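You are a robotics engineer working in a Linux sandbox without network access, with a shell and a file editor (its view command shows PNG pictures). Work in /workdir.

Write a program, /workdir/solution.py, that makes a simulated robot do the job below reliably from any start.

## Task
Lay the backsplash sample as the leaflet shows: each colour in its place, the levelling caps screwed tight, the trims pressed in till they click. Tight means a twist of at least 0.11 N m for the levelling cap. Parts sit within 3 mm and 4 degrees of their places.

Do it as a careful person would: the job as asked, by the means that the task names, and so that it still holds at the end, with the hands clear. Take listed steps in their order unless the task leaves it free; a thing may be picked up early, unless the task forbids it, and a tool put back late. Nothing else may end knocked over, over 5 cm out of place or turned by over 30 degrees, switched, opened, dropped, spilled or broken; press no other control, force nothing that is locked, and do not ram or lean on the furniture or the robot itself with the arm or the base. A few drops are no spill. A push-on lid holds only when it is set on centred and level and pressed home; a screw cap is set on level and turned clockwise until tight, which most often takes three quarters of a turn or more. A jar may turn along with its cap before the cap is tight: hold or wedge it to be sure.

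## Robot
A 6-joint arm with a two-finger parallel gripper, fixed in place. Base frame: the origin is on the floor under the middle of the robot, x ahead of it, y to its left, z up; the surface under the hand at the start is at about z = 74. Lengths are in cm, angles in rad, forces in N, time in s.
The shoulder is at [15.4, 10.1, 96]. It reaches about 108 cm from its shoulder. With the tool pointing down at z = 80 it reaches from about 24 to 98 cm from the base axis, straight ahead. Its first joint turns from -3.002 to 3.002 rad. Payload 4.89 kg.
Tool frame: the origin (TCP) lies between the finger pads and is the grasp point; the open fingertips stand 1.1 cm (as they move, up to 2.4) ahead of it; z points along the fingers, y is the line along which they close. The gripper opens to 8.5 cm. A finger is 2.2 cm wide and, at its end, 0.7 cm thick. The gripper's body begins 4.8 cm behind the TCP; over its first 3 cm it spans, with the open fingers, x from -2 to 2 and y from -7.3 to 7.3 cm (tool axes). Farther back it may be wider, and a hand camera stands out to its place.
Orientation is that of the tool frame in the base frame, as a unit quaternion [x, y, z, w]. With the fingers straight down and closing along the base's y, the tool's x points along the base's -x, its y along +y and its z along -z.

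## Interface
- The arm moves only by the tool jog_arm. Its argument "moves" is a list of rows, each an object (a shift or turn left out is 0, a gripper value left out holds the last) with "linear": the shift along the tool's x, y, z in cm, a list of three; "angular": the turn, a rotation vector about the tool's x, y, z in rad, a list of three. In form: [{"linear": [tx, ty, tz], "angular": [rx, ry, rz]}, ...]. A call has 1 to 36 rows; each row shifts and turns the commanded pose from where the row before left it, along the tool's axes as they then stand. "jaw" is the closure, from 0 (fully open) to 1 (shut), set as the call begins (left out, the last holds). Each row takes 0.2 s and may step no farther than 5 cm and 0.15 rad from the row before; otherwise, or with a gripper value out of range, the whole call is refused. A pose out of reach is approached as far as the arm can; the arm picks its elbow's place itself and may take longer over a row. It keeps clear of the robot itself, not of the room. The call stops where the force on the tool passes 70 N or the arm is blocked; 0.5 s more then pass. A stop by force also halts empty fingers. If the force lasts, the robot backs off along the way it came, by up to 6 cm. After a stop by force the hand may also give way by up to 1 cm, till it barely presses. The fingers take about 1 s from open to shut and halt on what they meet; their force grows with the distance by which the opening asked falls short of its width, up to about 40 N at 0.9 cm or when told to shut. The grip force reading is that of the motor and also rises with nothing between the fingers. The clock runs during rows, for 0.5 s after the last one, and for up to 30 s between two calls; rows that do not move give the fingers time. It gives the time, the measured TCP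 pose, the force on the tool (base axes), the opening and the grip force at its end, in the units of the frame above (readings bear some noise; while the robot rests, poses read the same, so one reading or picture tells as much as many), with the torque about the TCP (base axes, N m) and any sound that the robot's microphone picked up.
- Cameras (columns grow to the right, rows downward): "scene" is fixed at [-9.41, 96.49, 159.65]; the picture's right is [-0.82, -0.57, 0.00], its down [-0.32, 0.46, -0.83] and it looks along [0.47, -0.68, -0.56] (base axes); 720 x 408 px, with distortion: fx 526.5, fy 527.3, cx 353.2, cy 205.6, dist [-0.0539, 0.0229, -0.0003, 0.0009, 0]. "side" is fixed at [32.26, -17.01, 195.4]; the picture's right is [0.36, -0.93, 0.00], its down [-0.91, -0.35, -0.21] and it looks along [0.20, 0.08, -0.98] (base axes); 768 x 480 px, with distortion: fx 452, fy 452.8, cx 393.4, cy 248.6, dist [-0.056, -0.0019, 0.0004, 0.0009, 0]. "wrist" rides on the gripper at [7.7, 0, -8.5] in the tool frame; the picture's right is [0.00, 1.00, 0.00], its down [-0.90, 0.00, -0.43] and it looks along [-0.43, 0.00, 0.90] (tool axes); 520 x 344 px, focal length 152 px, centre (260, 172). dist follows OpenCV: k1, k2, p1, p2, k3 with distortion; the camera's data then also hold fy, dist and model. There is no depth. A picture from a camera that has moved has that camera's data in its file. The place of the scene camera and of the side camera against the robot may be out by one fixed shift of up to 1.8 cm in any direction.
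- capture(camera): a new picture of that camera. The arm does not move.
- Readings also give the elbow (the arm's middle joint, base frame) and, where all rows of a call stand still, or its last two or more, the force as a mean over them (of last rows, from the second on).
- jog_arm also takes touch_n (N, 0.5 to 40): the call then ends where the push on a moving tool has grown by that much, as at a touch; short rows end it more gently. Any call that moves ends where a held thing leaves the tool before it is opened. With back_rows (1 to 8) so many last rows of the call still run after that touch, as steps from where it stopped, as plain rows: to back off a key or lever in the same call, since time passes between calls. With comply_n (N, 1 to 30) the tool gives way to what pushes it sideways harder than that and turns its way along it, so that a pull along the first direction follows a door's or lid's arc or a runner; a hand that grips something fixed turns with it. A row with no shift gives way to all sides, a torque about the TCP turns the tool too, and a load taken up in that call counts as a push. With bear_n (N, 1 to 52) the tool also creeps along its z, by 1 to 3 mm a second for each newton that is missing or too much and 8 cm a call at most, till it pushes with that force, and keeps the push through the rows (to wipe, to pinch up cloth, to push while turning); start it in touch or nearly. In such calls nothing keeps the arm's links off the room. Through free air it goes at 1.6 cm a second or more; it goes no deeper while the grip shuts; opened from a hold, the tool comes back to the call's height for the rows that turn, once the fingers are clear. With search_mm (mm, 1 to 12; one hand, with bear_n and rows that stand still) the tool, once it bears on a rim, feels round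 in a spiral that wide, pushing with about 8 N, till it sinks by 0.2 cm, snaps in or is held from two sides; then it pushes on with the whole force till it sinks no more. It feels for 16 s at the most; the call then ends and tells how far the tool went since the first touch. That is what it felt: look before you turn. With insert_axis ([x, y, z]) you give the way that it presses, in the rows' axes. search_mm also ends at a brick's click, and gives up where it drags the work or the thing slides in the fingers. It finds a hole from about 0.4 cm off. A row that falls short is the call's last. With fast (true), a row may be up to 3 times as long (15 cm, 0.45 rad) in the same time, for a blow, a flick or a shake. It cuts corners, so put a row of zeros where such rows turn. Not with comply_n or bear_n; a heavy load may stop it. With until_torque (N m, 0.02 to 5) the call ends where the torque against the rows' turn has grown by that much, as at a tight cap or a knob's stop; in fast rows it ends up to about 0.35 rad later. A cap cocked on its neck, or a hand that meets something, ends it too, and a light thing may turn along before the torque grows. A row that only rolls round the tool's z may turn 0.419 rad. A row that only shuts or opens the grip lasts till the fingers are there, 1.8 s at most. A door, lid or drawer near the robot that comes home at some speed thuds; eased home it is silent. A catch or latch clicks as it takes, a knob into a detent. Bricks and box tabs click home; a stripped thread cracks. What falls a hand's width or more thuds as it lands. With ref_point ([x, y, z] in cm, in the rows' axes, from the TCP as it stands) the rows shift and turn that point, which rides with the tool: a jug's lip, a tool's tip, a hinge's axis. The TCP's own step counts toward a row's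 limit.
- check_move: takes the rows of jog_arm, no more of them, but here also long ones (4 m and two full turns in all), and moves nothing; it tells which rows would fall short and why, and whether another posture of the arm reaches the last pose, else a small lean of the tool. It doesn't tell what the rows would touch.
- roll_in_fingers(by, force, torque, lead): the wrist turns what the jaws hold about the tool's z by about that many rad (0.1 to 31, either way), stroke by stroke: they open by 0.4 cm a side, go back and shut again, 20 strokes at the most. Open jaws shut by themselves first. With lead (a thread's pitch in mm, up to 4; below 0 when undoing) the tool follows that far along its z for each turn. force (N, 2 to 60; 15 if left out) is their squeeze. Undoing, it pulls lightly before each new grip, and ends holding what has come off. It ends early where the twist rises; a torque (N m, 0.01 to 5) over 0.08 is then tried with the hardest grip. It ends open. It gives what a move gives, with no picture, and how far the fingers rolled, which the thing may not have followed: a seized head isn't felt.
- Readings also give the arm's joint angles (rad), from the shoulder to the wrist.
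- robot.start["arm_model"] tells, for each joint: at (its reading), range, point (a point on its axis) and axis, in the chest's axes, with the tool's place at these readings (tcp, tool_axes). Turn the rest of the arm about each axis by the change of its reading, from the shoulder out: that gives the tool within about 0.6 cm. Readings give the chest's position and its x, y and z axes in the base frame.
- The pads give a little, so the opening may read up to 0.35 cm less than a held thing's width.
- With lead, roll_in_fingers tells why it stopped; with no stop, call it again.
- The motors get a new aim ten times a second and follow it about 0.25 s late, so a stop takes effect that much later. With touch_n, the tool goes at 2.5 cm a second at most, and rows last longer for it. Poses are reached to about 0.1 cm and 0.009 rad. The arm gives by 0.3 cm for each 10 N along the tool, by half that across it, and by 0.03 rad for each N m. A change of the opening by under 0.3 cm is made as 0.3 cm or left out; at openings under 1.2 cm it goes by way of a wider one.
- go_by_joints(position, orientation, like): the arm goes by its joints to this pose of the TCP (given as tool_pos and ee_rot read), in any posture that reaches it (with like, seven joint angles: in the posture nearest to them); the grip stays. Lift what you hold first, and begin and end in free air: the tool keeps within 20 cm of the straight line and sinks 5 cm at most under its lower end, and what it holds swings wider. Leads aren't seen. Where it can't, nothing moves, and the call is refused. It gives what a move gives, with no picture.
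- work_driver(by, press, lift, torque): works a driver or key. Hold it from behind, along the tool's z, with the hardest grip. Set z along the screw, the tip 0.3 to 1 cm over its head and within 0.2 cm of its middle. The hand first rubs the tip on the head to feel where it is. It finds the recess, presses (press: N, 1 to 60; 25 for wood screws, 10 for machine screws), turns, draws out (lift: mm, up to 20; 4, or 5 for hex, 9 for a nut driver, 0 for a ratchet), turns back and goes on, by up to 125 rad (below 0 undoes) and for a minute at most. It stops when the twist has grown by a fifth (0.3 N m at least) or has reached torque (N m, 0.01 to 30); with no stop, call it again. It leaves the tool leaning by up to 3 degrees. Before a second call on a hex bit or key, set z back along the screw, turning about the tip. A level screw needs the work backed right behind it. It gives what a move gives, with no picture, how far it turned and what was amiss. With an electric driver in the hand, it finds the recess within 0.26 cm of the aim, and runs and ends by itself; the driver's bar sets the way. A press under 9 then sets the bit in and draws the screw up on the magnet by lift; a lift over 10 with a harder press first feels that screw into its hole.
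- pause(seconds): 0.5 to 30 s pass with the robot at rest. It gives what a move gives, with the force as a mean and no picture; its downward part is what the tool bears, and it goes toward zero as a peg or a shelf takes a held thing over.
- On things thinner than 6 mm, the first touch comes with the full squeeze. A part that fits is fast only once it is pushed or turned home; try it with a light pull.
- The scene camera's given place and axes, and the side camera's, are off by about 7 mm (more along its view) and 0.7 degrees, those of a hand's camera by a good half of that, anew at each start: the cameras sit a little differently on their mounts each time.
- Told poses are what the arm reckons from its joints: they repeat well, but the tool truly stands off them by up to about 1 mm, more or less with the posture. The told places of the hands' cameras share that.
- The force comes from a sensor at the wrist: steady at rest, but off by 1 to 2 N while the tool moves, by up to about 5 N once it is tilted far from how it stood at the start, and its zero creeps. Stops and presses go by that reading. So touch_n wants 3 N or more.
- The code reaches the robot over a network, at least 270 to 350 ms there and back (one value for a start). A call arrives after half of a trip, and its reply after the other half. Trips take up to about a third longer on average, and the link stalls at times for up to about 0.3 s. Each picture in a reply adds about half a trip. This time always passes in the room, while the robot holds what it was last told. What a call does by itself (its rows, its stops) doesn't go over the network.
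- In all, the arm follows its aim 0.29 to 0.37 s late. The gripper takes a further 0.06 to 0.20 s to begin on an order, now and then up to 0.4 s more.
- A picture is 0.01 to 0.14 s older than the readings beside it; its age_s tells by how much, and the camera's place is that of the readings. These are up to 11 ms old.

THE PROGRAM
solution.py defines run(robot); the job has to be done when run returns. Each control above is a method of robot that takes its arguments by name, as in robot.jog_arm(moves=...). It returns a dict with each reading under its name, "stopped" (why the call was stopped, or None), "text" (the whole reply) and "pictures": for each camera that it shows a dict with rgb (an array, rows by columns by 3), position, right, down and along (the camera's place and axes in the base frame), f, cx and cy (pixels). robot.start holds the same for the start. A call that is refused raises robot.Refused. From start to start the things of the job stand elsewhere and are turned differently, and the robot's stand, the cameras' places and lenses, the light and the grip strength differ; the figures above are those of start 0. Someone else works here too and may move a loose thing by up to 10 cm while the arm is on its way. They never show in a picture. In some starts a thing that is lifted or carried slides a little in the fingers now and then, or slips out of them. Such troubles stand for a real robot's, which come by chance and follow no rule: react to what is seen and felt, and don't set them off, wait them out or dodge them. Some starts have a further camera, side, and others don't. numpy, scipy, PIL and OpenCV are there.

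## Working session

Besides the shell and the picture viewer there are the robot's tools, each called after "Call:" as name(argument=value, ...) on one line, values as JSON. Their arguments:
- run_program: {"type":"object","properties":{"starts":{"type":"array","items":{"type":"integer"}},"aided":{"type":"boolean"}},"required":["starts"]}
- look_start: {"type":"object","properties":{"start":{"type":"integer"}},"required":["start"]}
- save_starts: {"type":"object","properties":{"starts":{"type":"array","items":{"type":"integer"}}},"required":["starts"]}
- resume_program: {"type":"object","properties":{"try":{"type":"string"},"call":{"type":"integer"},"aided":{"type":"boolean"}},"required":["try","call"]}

Start 0 reads:
time: 0.0
tool_pos: [46.38, -19.44, 101.27]
ee_rot: [0.0, 1.0, -0.001, 0.0]
contact_force: [0.0, 0.0, 0.0]
ft_torque: [0.0, 0.0, 0.0]
opening: 8.52
finger_force: 0.1
joint angles: [-0.752, -0.101, 0.0, 2.005, 1.904, 1.571, -0.752]
elbow: [3.31, 3.4, 138.3]
chest position: [0.01, -0.01, 96.02]
chest axes: [[1.0, 0.0, 0.0], [0.0, 1.0, 0.0], [0.0, 0.0, 1.0]]
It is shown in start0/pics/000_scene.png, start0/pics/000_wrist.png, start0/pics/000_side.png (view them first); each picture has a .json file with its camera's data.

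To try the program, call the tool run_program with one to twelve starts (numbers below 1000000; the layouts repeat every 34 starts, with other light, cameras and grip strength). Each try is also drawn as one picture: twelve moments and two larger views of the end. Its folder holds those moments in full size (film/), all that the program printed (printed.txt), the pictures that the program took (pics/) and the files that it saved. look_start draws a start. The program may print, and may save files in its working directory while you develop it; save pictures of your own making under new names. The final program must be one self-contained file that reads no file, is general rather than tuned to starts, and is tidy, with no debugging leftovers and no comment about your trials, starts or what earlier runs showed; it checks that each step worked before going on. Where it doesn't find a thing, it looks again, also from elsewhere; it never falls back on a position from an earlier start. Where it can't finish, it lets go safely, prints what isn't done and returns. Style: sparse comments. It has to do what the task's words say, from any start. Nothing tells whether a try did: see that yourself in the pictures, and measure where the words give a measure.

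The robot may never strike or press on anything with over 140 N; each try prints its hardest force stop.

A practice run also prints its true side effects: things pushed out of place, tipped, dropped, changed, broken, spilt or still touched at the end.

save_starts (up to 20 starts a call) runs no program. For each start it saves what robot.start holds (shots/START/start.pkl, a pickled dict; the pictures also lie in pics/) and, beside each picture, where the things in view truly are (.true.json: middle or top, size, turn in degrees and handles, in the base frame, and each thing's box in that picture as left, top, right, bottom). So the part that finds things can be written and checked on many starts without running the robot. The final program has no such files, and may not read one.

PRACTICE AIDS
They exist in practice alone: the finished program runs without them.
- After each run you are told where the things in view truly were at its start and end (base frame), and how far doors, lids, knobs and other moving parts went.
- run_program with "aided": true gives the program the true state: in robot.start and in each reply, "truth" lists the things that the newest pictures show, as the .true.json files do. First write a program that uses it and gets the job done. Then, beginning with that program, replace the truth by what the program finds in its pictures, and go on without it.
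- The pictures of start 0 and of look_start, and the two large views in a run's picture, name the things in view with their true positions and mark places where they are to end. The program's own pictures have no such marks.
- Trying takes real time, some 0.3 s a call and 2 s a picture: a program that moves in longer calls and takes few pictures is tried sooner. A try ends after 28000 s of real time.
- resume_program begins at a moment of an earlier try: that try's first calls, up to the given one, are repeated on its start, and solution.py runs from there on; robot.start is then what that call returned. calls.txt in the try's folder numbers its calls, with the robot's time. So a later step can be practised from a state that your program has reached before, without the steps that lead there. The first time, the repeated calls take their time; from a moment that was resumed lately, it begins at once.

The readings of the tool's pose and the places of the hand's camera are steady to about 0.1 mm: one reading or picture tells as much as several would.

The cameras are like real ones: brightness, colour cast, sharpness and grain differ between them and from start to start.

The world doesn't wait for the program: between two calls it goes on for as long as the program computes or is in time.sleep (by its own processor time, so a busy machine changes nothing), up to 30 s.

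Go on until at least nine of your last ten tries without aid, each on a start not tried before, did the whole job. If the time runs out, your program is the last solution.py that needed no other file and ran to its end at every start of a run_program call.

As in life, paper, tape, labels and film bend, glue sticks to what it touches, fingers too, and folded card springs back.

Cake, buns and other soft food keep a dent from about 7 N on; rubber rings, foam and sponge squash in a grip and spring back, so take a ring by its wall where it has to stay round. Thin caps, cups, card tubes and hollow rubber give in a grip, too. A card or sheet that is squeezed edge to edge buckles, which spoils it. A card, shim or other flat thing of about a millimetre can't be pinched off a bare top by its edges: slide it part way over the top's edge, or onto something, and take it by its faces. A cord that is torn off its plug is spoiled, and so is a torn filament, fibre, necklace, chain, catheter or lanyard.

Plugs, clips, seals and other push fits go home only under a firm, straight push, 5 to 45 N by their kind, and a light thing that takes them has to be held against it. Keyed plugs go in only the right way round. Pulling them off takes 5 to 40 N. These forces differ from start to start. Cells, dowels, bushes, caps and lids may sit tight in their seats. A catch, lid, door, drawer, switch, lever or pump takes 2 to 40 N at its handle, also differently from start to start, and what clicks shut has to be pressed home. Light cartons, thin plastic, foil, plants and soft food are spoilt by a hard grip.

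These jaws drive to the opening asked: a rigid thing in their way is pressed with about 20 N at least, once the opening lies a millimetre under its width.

```bash
cd /workdir; ls -laR . | head -50; cat start0/pics/*.json; nproc; free -g; python3 -c "import cv2, numpy, scipy; print(cv2.__version__, numpy.__version__, scipy.__version__)"
```

```text
.:
total 16
drwxr-xr-x  4 agent agent 4096 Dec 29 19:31 .
drwxr-xr-x 22 root  root  4096 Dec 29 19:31 ..
drwxr-xr-x  2 agent agent 4096 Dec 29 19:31 pics
drwxr-xr-x  3 agent agent 4096 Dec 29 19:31 start0

./pics:
total 8
drwxr-xr-x 2 agent agent 4096 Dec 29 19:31 .
drwxr-xr-x 4 agent agent 4096 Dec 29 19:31 ..

./start0:
total 12
drwxr-xr-x 3 agent agent 4096 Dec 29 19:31 .
drwxr-xr-x 4 agent agent 4096 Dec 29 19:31 ..
drwxr-xr-x 2 agent agent 4096 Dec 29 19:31 pics

./start0/pics:
total 1068
drwxr-xr-x 2 agent agent   4096 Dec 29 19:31 .
drwxr-xr-x 3 agent agent   4096 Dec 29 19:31 ..
-rw-r--r-- 1 agent agent    276 Jan  1  1970 000_scene.json
-rw-r--r-- 1 agent agent 385828 Jan  1  1970 000_scene.png
-rw-r--r-- 1 agent agent    272 Jan  1  1970 000_side.json
-rw-r--r-- 1 agent agent 469320 Jan  1  1970 000_side.png
-rw-r--r-- 1 agent agent    195 Jan  1  1970 000_wrist.json
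-rw-r--r-- 1 agent agent 211150 Jan  1  1970 000_wrist.png
{"position": [-9.41, 96.49, 159.65], "right": [-0.8215, -0.5703, 0.0], "down": [-0.3187, 0.4591, -0.8293], "along": [0.4729, -0.6812, -0.5588], "f": 526.5, "cx": 353.2, "cy": 205.6, "fy": 527.3, "dist": [-0.0539, 0.0229, -0.0003, 0.0009, 0], "model": "radial", "age_s": 0.037}{"position": [32.26, -17.01, 195.4], "right": [0.3581, -0.9337, 0.0], "down": [-0.9126, -0.35, -0.2115], "along": [0.1975, 0.0757, -0.9774], "f": 452.0, "cx": 393.4, "cy": 248.6, "fy": 452.8, "dist": [-0.056, -0.0019, 0.0004, 0.0009, 0], "model": "radial", "age_s": 0.034}{"position": [38.67, -19.41, 109.67], "right": [0.0004, 1.0, -0.0019], "down": [0.9024, 0.0003, 0.4309], "along": [0.4309, -0.0019, -0.9024], "f": 152.3, "cx": 260.0, "cy": 172.0, "age_s": 0.024}2
               total        used        free      shared  buff/cache   available
Mem:               3           0           3           0           0           3
Swap:              0           0           0
4.12.0 2.3.5 1.16.1
```

View /workdir/start0/pics/000_scene.png

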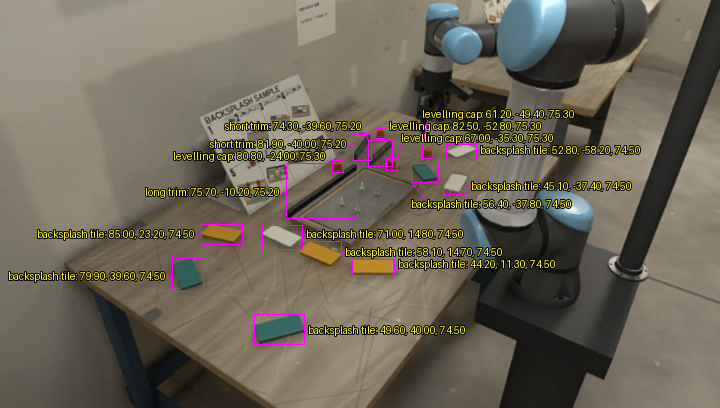

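View /workdir/start0/pics/000_wrist.png

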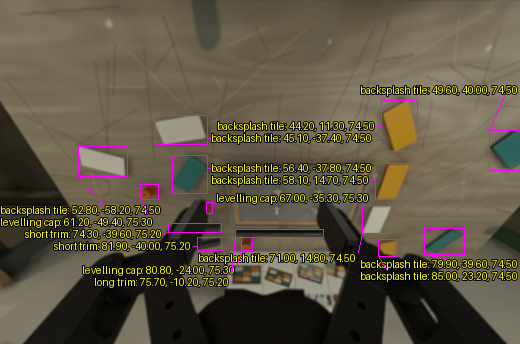

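View /workdir/start0/pics/000_side.png

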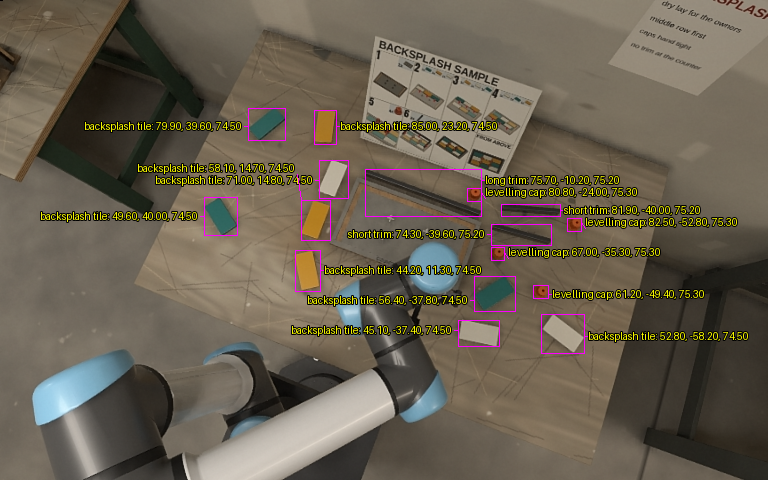

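Call:
save_starts(starts=[0,1,2,3,4,5,6,7,8,9,10,11,12,13,14,15,16,17,18,19])

```text
shots/0: start.pkl, pics/000_scene.true.json, pics/000_wrist.true.json, pics/000_side.true.json
shots/1: start.pkl, pics/000_scene.true.json, pics/000_wrist.true.json, pics/000_side.true.json
shots/2: start.pkl, pics/000_scene.true.json, pics/000_wrist.true.json, pics/000_side.true.json
shots/3: start.pkl, pics/000_scene.true.json, pics/000_wrist.true.json, pics/000_side.true.json
shots/4: start.pkl, pics/000_scene.true.json, pics/000_wrist.true.json, pics/000_side.true.json
shots/5: start.pkl, pics/000_scene.true.json, pics/000_wrist.true.json, pics/000_side.true.json
shots/6: start.pkl, pics/000_scene.true.json, pics/000_wrist.true.json, pics/000_side.true.json
shots/7: start.pkl, pics/000_scene.true.json, pics/000_wrist.true.json, pics/000_side.true.json
shots/8: start.pkl, pics/000_scene.true.json, pics/000_wrist.true.json, pics/000_side.true.json
shots/9: start.pkl, pics/000_scene.true.json, pics/000_wrist.true.json, pics/000_side.true.json
shots/10: start.pkl, pics/000_scene.true.json, pics/000_wrist.true.json, pics/000_side.true.json
shots/11: start.pkl, pics/000_scene.true.json, pics/000_wrist.true.json, pics/000_side.true.json
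shots/12: start.pkl, pics/000_scene.true.json, pics/000_wrist.true.json, pics/000_side.true.json
shots/13: start.pkl, pics/000_scene.true.json, pics/000_wrist.true.json, pics/000_side.true.json
shots/14: start.pkl, pics/000_scene.true.json, pics/000_wrist.true.json, pics/000_side.true.json
shots/15: start.pkl, pics/000_scene.true.json, pics/000_wrist.true.json, pics/000_side.true.json
shots/16: start.pkl, pics/000_scene.true.json, pics/000_wrist.true.json, pics/000_side.true.json
shots/17: start.pkl, pics/000_scene.true.json, pics/000_wrist.true.json, pics/000_side.true.json
shots/18: start.pkl, pics/000_scene.true.json, pics/000_wrist.true.json, pics/000_side.true.json
shots/19: start.pkl, pics/000_scene.true.json, pics/000_wrist.true.json, pics/000_side.true.json
```

```bash
cd /workdir; ls shots/0 shots/0/pics; cat shots/0/pics/000_side.true.json; echo; python3 -c "
import pickle
d=pickle.load(open('shots/0/start.pkl','rb'))
for k,v in d.items():
    if k=='pictures':
        for c,p in v.items(): print(c,{a:(b.shape if a=='rgb' else b) for a,b in p.items()})
    else: print(k,v)
"
```

```text
shots/0:
pics
start.pkl

shots/0/pics:
000_scene.json
000_scene.png
000_scene.true.json
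000_side.json
000_side.png
000_side.true.json
000_wrist.json
000_wrist.png
000_wrist.true.json
{"time_s": 0.0, "things": [{"name": "backsplash tile", "centre": [79.9, 39.6, 74.5], "size": [10.0, 5.0, 1.0], "yaw": -26.0, "tilt": 0, "foot_top_z": [74.0, 75.0], "box": [248, 108, 285, 140]}, {"name": "backsplash tile", "centre": [71.0, 14.8, 74.5], "size": [10.0, 5.0, 1.0], "yaw": 0.0, "tilt": 0, "foot_top_z": [74.0, 75.0], "box": [319, 160, 348, 198]}, {"name": "backsplash tile", "centre": [44.2, 11.3, 74.5], "size": [10.0, 5.0, 1.0], "yaw": 34.0, "tilt": 0, "foot_top_z": [74.0, 75.0], "box": [295, 250, 320, 291]}, {"name": "backsplash tile", "centre": [45.1, -37.4, 74.5], "size": [10.0, 5.0, 1.0], "yaw": 99.0, "tilt": 0, "foot_top_z": [74.0, 75.0], "box": [458, 320, 499, 346]}, {"name": "backsplash tile", "centre": [58.1, 14.7, 74.5], "size": [10.0, 5.0, 1.0], "yaw": 3.0, "tilt": 0, "foot_top_z": [74.0, 75.0], "box": [301, 200, 330, 240]}, {"name": "backsplash tile", "centre": [49.6, 40.0, 74.5], "size": [10.0, 5.0, 1.0], "yaw": -125.0, "tilt": 0, "foot_top_z": [74.0, 75.0], "box": [204, 197, 237, 235]}, {"name": "backsplash tile", "centre": [85.0, 23.2, 74.5], "size": [10.0, 5.0, 1.0], "yaw": 16.0, "tilt": 0, "foot_top_z": [74.0, 75.0], "box": [314, 110, 336, 144]}, {"name": "backsplash tile", "centre": [56.4, -37.8, 74.5], "size": [10.0, 5.0, 1.0], "yaw": -38.0, "tilt": 0, "foot_top_z": [74.0, 75.0], "box": [474, 276, 515, 311]}, {"name": "backsplash tile", "centre": [52.8, -58.2, 74.5], "size": [10.0, 5.0, 1.0], "yaw": -107.0, "tilt": 0, "foot_top_z": [74.0, 75.0], "box": [541, 314, 584, 353]}, {"name": "levelling cap", "centre": [67.0, -35.3, 75.3], "size": [3.6, 3.6, 2.7], "yaw": -19.0, "tilt": 0, "foot_top_z": [74.0, 76.7], "box": [491, 247, 504, 260]}, {"name": "levelling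 cap", "centre": [82.5, -52.8, 75.3], "size": [3.6, 3.6, 2.7], "yaw": -53.0, "tilt": 0, "foot_top_z": [74.0, 76.7], "box": [567, 218, 581, 231]}, {"name": "levelling cap", "centre": [80.8, -24.0, 75.3], "size": [3.6, 3.6, 2.7], "yaw": 128.0, "tilt": 0, "foot_top_z": [74.0, 76.7], "box": [467, 188, 481, 201]}, {"name": "levelling cap", "centre": [61.2, -49.4, 75.3], "size": [3.6, 3.6, 2.7], "yaw": 134.0, "tilt": 0, "foot_top_z": [74.0, 76.7], "box": [533, 285, 548, 298]}, {"name": "long trim", "centre": [75.7, -10.2, 75.2], "size": [34.0, 1.4, 2.5], "yaw": -90.0, "tilt": 0, "foot_top_z": [74.0, 76.5], "box": [365, 169, 481, 216]}, {"name": "short trim", "centre": [74.3, -39.6, 75.2], "size": [1.4, 16.0, 2.5], "yaw": 5.0, "tilt": 0, "foot_top_z": [74.0, 76.5], "box": [491, 224, 551, 245]}, {"name": "short trim", "centre": [81.9, -40.0, 75.2], "size": [1.4, 16.0, 2.5], "yaw": 16.0, "tilt": 0, "foot_top_z": [74.0, 76.5], "box": [501, 204, 560, 216]}]}
stopped None
text time: 0.0
tool_pos: [46.38, -19.44, 101.27]
ee_rot: [0.0, 1.0, -0.001, 0.0]
contact_force: [0.0, 0.0, 0.0]
ft_torque: [0.0, 0.0, 0.0]
opening: 8.52
finger_force: 0.1
joint angles: [-0.752, -0.101, 0.0, 2.005, 1.904, 1.571, -0.752]
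elbow: [3.31, 3.4, 138.3]
chest position: [0.01, -0.01, 96.02]
chest axes: [[1.0, 0.0, 0.0], [0.0, 1.0, 0.0], [0.0, 0.0, 1.0]]
time 0.0
tool_pos [46.38, -19.44, 101.27]
ee_rot [0.0, 1.0, -0.001, 0.0]
contact_force [0.0, 0.0, 0.0]
ft_torque [0.0, 0.0, 0.0]
opening 8.52
finger_force 0.1
joint angles [-0.752, -0.101, 0.0, 2.005, 1.904, 1.571, -0.752]
elbow [3.31, 3.4, 138.3]
chest position [0.01, -0.01, 96.02]
chest axes [[1.0, 0.0, 0.0], [0.0, 1.0, 0.0], [0.0, 0.0, 1.0]]
scene {'position': array([ -9.41,  96.49, 159.65]), 'right': array([-0.8215, -0.5703,  0.    ]), 'down': array([-0.3187,  0.4591, -0.8293]), 'along': array([ 0.4729, -0.6812, -0.5588]), 'f': 526.5, 'cx': 353.2, 'cy': 205.6, 'fy': 527.3, 'dist': array([-0.0539,  0.0229, -0.0003,  0.0009,  0.    ]), 'model': 'radial', 'age_s': 0.037, 'rgb': (408, 720, 3)}
wrist {'position': array([ 38.67, -19.41, 109.67]), 'right': array([ 4.0e-04,  1.0e+00, -1.9e-03]), 'down': array([9.024e-01, 3.000e-04, 4.309e-01]), 'along': array([ 0.4309, -0.0019, -0.9024]), 'f': 152.3, 'cx': 260.0, 'cy': 172.0, 'age_s': 0.024, 'rgb': (344, 520, 3)}
side {'position': array([ 32.26, -17.01, 195.4 ]), 'right': array([ 0.3581, -0.9337,  0.    ]), 'down': array([-0.9126, -0.35  , -0.2115]), 'along': array([ 0.1975,  0.0757, -0.9774]), 'f': 452.0, 'cx': 393.4, 'cy': 248.6, 'fy': 452.8, 'dist': array([-0.056 , -0.0019,  0.0004,  0.0009,  0.    ]), 'model': 'radial', 'age_s': 0.034, 'rgb': (480, 768, 3)}
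arm_model {'at': [-0.75206, -0.10123, 0.0, 2.00538, 1.90503, 1.57149, -0.75224], 'range': [[-2.96706, 2.96706], [-1.65806, 1.95477], [0.0, 0.0], [0.03491, 2.86234], [-1.15192, 4.76475], [-2.96706, 2.96706], [-3.05433, 3.05433]], 'point': [[6.0, 0.0, 0.0], [15.43, 10.08, 0.0], [15.43, 10.08, 0.0], [3.34, 3.45, 42.28], [30.39, -21.86, 29.46], [39.07, -12.58, 29.46], [46.37, -19.42, 19.47]], 'axis': [[0.0, 0.0, 1.0], [0.6831, 0.7303, 0.0], [0.0, 0.0, 0.0], [0.6831, 0.7303, 0.0], [-0.6831, -0.7303, 0.0], [-0.7303, 0.6831, -0.0009], [0.0002, -0.0011, -1.0]], 'slides': [False, False, False, False, False, False, False], 'tcp': [46.38, -19.44, 5.26], 'tool_axes': [[-1.0, -0.0002, -0.0002], [-0.0002, 1.0, -0.0011], [0.0002, -0.0011, -1.0]]}
```

Call:
save_starts(starts=[20,21,22,23,24,25,26,27,28,29,30,31,32,33])

```text
shots/20: start.pkl, pics/000_scene.true.json, pics/000_wrist.true.json, pics/000_side.true.json
shots/21: start.pkl, pics/000_scene.true.json, pics/000_wrist.true.json, pics/000_side.true.json
shots/22: start.pkl, pics/000_scene.true.json, pics/000_wrist.true.json, pics/000_side.true.json
shots/23: start.pkl, pics/000_scene.true.json, pics/000_wrist.true.json, pics/000_side.true.json
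shots/24: start.pkl, pics/000_scene.true.json, pics/000_wrist.true.json, pics/000_side.true.json
shots/25: start.pkl, pics/000_scene.true.json, pics/000_wrist.true.json, pics/000_side.true.json
shots/26: start.pkl, pics/000_scene.true.json, pics/000_wrist.true.json, pics/000_side.true.json
shots/27: start.pkl, pics/000_scene.true.json, pics/000_wrist.true.json, pics/000_side.true.json
shots/28: start.pkl, pics/000_scene.true.json, pics/000_wrist.true.json, pics/000_side.true.json
shots/29: start.pkl, pics/000_scene.true.json, pics/000_wrist.true.json, pics/000_side.true.json
shots/30: start.pkl, pics/000_scene.true.json, pics/000_wrist.true.json, pics/000_side.true.json
shots/31: start.pkl, pics/000_scene.true.json, pics/000_wrist.true.json, pics/000_side.true.json
shots/32: start.pkl, pics/000_scene.true.json, pics/000_wrist.true.json, pics/000_side.true.json
shots/33: start.pkl, pics/000_scene.true.json, pics/000_wrist.true.json, pics/000_side.true.json
```

```bash
cd /workdir; mkdir -p v; python3 -c "
import cv2
im=cv2.imread('shots/0/pics/000_side.png')
cv2.imwrite('v/a.png',cv2.resize(im[20:300,300:620],None,fx=4,fy=4,interpolation=cv2.INTER_CUBIC))
im=cv2.imread('shots/0/pics/000_scene.png')
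cv2.imwrite('v/b.png',cv2.resize(im[60:290,180:500],None,fx=4,fy=4,interpolation=cv2.INTER_CUBIC))
import pickle
for s in range(34):
    d=pickle.load(open(f'shots/{s}/start.pkl','rb'))
    print(s,d['tool_pos'],d['ee_rot'],d['chest position'],d['opening'],[(c,p['rgb'].shape[:2],p['f'],list(p['position'].round().astype(int).tolist())) for c,p in d['pictures'].items()])
"
```

```text
0 [46.38, -19.44, 101.27] [0.0, 1.0, -0.001, 0.0] [0.01, -0.01, 96.02] 8.52 [('scene', (408, 720), 526.5, [-9, 96, 160]), ('wrist', (344, 520), 152.3, [39, -19, 110]), ('side', (480, 768), 452.0, [32, -17, 195])]
1 [57.64, 29.08, 104.1] [0.0, 1.0, 0.0, 0.0] [-0.01, 0.02, 96.01] 8.52 [('scene', (408, 720), 526.5, [3, -73, 191]), ('wrist', (344, 520), 152.3, [50, 29, 112]), ('side', (480, 768), 424.8, [35, 20, 194])]
2 [33.78, 43.23, 100.57] [0.0, 1.0, 0.0, 0.0] [0.01, 0.01, 96.01] 8.51 [('scene', (408, 720), 482.0, [40, -39, 146]), ('wrist', (344, 520), 152.3, [26, 43, 109]), ('side', (480, 768), 534.9, [31, 14, 186])]
3 [63.77, 0.42, 98.2] [0.0, 1.0, 0.0, -0.001] [0.0, 0.01, 95.98] 8.52 [('scene', (408, 720), 370.0, [-36, 76, 155]), ('wrist', (344, 520), 152.3, [56, 0, 107]), ('side', (480, 768), 551.6, [51, 52, 195])]
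4 [62.65, 0.26, 106.84] [0.0, 1.0, 0.0, 0.0] [-0.0, -0.03, 95.98] 8.52 [('scene', (408, 720), 526.5, [18, 89, 205]), ('wrist', (344, 520), 152.3, [55, 0, 115]), ('side', (480, 768), 552.6, [91, 22, 192])]
5 [57.05, 9.7, 101.57] [0.001, 1.0, 0.0, -0.001] [0.01, -0.0, 96.01] 8.52 [('scene', (408, 720), 349.6, [27, 97, 163]), ('wrist', (344, 520), 152.3, [49, 10, 110]), ('side', (480, 768), 433.4, [53, 0, 192])]
6 [26.25, 34.54, 102.65] [0.0, 1.0, 0.0, -0.001] [-0.0, -0.01, 96.01] 8.53 [('scene', (408, 720), 450.0, [4, -48, 150]), ('wrist', (344, 520), 152.3, [19, 35, 111]), ('side', (480, 768), 603.6, [29, 20, 194])]
7 [47.13, 29.15, 103.21] [0.0, 1.0, 0.0, 0.0] [0.01, -0.01, 96.03] 8.51 [('scene', (408, 720), 526.5, [-11, -71, 159]), ('wrist', (344, 520), 152.3, [39, 29, 112]), ('side', (480, 768), 433.8, [36, 7, 190])]
8 [52.44, 19.76, 101.91] [0.002, 1.0, 0.001, 0.0] [0.01, 0.0, 96.0] 8.51 [('scene', (408, 720), 333.1, [-26, 65, 172]), ('wrist', (344, 520), 152.3, [45, 20, 110]), ('side', (480, 768), 419.0, [52, 40, 193])]
9 [44.16, 22.83, 99.83] [0.0, 1.0, 0.0, 0.0] [-0.0, 0.01, 95.99] 8.52 [('scene', (408, 720), 341.4, [20, -50, 176]), ('wrist', (344, 520), 152.3, [37, 23, 108]), ('side', (480, 768), 626.6, [17, -10, 227])]
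10 [46.19, -4.95, 99.5] [0.0, 1.0, 0.0, 0.0] [-0.0, -0.0, 96.0] 8.52 [('scene', (408, 720), 320.2, [30, 67, 167]), ('wrist', (344, 520), 152.3, [39, -5, 108]), ('side', (480, 768), 444.2, [35, -10, 185])]
11 [61.54, -7.39, 98.25] [0.0, 1.0, 0.0, 0.0] [0.0, 0.01, 96.01] 8.52 [('scene', (408, 720), 337.0, [31, 105, 165]), ('wrist', (344, 520), 152.3, [54, -7, 107]), ('side', (480, 768), 507.8, [33, 40, 196])]
12 [49.44, 21.93, 103.71] [0.001, 1.0, 0.0, -0.001] [0.0, 0.0, 95.99] 8.52 [('scene', (408, 720), 299.7, [71, 79, 178]), ('wrist', (344, 520), 152.3, [42, 22, 112]), ('side', (480, 768), 415.7, [35, -6, 194])]
13 [44.45, -32.08, 104.48] [-0.001, 1.0, 0.001, -0.001] [-0.01, -0.01, 95.99] 8.52 [('scene', (408, 720), 429.3, [4, 78, 150]), ('wrist', (344, 520), 152.3, [37, -32, 113]), ('side', (480, 768), 576.3, [29, 13, 188])]
14 [31.84, -38.25, 98.76] [0.004, 1.0, -0.002, 0.002] [0.01, 0.02, 95.98] 8.51 [('scene', (408, 720), 359.7, [93, 28, 172]), ('wrist', (344, 520), 152.3, [24, -38, 107]), ('side', (480, 768), 626.6, [43, 7, 228])]
15 [48.04, -18.92, 100.89] [0.0, 1.0, -0.001, 0.0] [-0.0, -0.0, 96.01] 8.51 [('scene', (408, 720), 526.5, [8, 138, 201]), ('wrist', (344, 520), 152.3, [40, -19, 109]), ('side', (480, 768), 403.9, [40, 24, 189])]
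16 [17.67, 52.06, 102.25] [0.0, 1.0, 0.0, 0.0] [0.0, 0.0, 96.02] 8.53 [('scene', (408, 720), 421.7, [52, -43, 163]), ('wrist', (344, 520), 152.3, [10, 52, 111]), ('side', (480, 768), 417.6, [37, 66, 198])]
17 [52.89, 18.33, 102.63] [0.0, 1.0, -0.001, -0.001] [0.02, 0.01, 96.0] 8.5 [('scene', (408, 720), 393.8, [21, -61, 159]), ('wrist', (344, 520), 152.3, [45, 18, 111]), ('side', (480, 768), 626.6, [21, 3, 228])]
18 [48.82, 0.87, 100.26] [-0.001, 1.0, 0.0, 0.0] [-0.02, 0.0, 96.0] 8.53 [('scene', (408, 720), 329.3, [34, 102, 163]), ('wrist', (344, 520), 152.3, [41, 1, 109]), ('side', (480, 768), 376.7, [51, 10, 197])]
19 [55.92, -4.66, 105.2] [0.0, 1.0, -0.001, 0.001] [-0.0, 0.01, 96.0] 8.52 [('scene', (408, 720), 439.0, [6, 85, 162]), ('wrist', (344, 520), 152.3, [48, -5, 114]), ('side', (480, 768), 611.3, [20, 43, 226])]
20 [46.71, -1.07, 101.62] [0.0, 1.0, 0.0, -0.001] [0.03, -0.02, 96.0] 8.53 [('scene', (408, 720), 382.7, [-14, 54, 177]), ('wrist', (344, 520), 152.3, [39, -1, 110]), ('side', (480, 768), 626.6, [11, 16, 224])]
21 [35.92, 30.91, 101.69] [0.0, 1.0, 0.0, 0.0] [-0.0, -0.0, 95.99] 8.51 [('scene', (408, 720), 441.5, [17, -71, 143]), ('wrist', (344, 520), 152.3, [28, 31, 110]), ('side', (480, 768), 389.0, [33, 22, 188])]
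22 [53.26, -29.19, 100.56] [0.0, 1.0, 0.002, 0.005] [-0.02, 0.01, 96.0] 8.51 [('scene', (408, 720), 458.5, [5, 83, 157]), ('wrist', (344, 520), 152.3, [45, -29, 109]), ('side', (480, 768), 498.6, [37, 13, 198])]
23 [43.21, 32.9, 108.42] [0.001, 1.0, 0.001, 0.0] [0.01, -0.0, 95.99] 8.51 [('scene', (408, 720), 482.4, [32, -80, 186]), ('wrist', (344, 520), 152.3, [36, 33, 117]), ('side', (480, 768), 451.6, [41, 23, 192])]
24 [51.71, -26.68, 101.4] [0.0, 1.0, 0.0, 0.0] [0.0, 0.02, 96.0] 8.5 [('scene', (408, 720), 431.3, [4, 66, 156]), ('wrist', (344, 520), 152.3, [44, -27, 110]), ('side', (480, 768), 510.8, [38, 16, 191])]
25 [42.34, 39.73, 98.55] [0.0, 1.0, 0.0, 0.0] [-0.01, 0.0, 96.0] 8.51 [('scene', (408, 720), 495.1, [130, 2, 192]), ('wrist', (344, 520), 152.3, [35, 40, 107]), ('side', (480, 768), 509.7, [36, 4, 193])]
26 [31.16, 31.4, 101.85] [0.001, 1.0, 0.0, 0.0] [-0.0, 0.0, 96.02] 8.53 [('scene', (408, 720), 357.0, [79, -15, 167]), ('wrist', (344, 520), 152.3, [23, 31, 110]), ('side', (480, 768), 584.2, [16, 26, 191])]
27 [56.86, 16.11, 101.81] [0.0, 1.0, 0.0, 0.0] [-0.0, -0.01, 96.01] 8.53 [('scene', (408, 720), 457.3, [14, -58, 156]), ('wrist', (344, 520), 152.3, [49, 16, 110]), ('side', (480, 768), 626.6, [7, 8, 221])]
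28 [56.01, 3.37, 104.02] [0.0, 1.0, 0.0, 0.0] [-0.0, 0.0, 96.01] 8.52 [('scene', (408, 720), 387.2, [18, 93, 163]), ('wrist', (344, 520), 152.3, [48, 3, 112]), ('side', (480, 768), 449.4, [78, -5, 199])]
29 [30.21, -30.78, 106.27] [-0.001, 1.0, -0.001, -0.001] [0.02, -0.01, 96.0] 8.52 [('scene', (408, 720), 431.6, [7, 72, 151]), ('wrist', (344, 520), 152.3, [23, -31, 115]), ('side', (480, 768), 626.6, [16, 8, 226])]
30 [52.47, 19.79, 105.34] [0.0, 1.0, 0.0, 0.001] [-0.01, -0.02, 96.0] 8.52 [('scene', (408, 720), 377.6, [26, 91, 140]), ('wrist', (344, 520), 152.3, [45, 20, 114]), ('side', (480, 768), 480.9, [67, 3, 194])]
31 [50.55, 26.11, 103.39] [0.001, 1.0, 0.001, -0.001] [0.01, -0.01, 96.01] 8.52 [('scene', (408, 720), 526.5, [16, -96, 162]), ('wrist', (344, 520), 152.3, [43, 26, 112]), ('side', (480, 768), 611.7, [82, 16, 194])]
32 [63.56, -4.81, 104.73] [0.0, 1.0, 0.0, 0.0] [0.01, 0.01, 95.99] 8.53 [('scene', (408, 720), 409.4, [18, -64, 152]), ('wrist', (344, 520), 152.3, [56, -5, 113]), ('side', (480, 768), 626.6, [89, 19, 229])]
33 [40.76, -22.74, 101.93] [0.0, 1.0, 0.0, 0.0] [-0.0, 0.01, 96.0] 8.53 [('scene', (408, 720), 382.8, [20, 59, 175]), ('wrist', (344, 520), 152.3, [33, -23, 110]), ('side', (480, 768), 539.7, [26, -28, 221])]
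```

View /workdir/v/a.png

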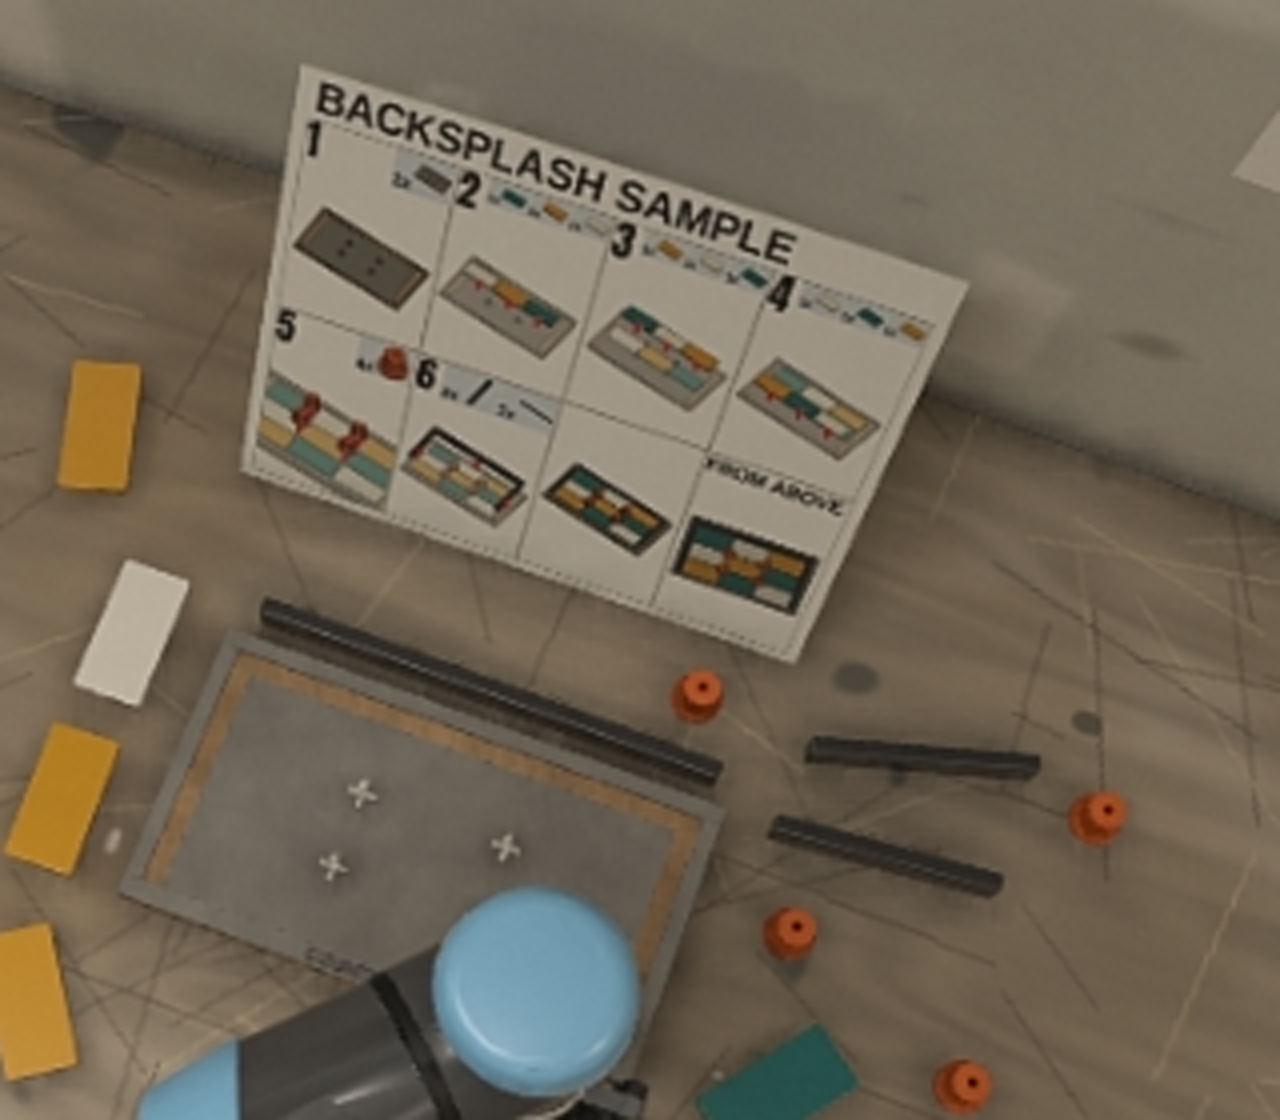

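View /workdir/v/b.png

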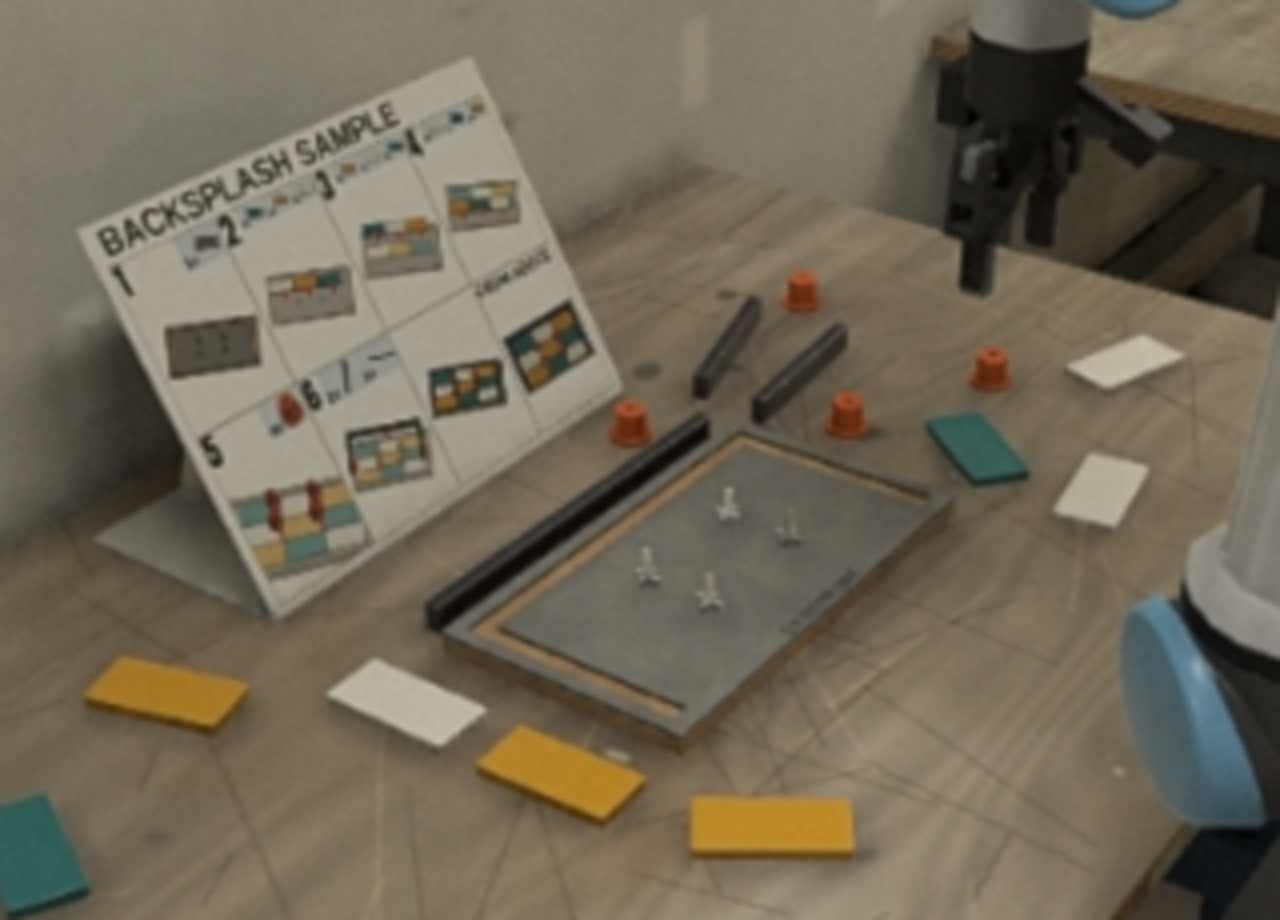

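```bash
cd /workdir; python3 -c "
import cv2,numpy as np
for k in range(4):
    ims=[]
    for s in range(k*9,k*9+9):
        if s<34:
            im=cv2.imread(f'shots/{s}/pics/000_side.png'); im=cv2.resize(im,(640,400),interpolation=cv2.INTER_AREA)
            cv2.putText(im,str(s),(5,25),0,0.9,(0,255,255),2)
        else: im=np.zeros((400,640,3),np.uint8)
        ims.append(im)
    cv2.imwrite(f'v/m{k}.png',np.vstack([np.hstack(ims[i*3:i*3+3]) for i in range(3)]))
"
```

```text
(no output)
```

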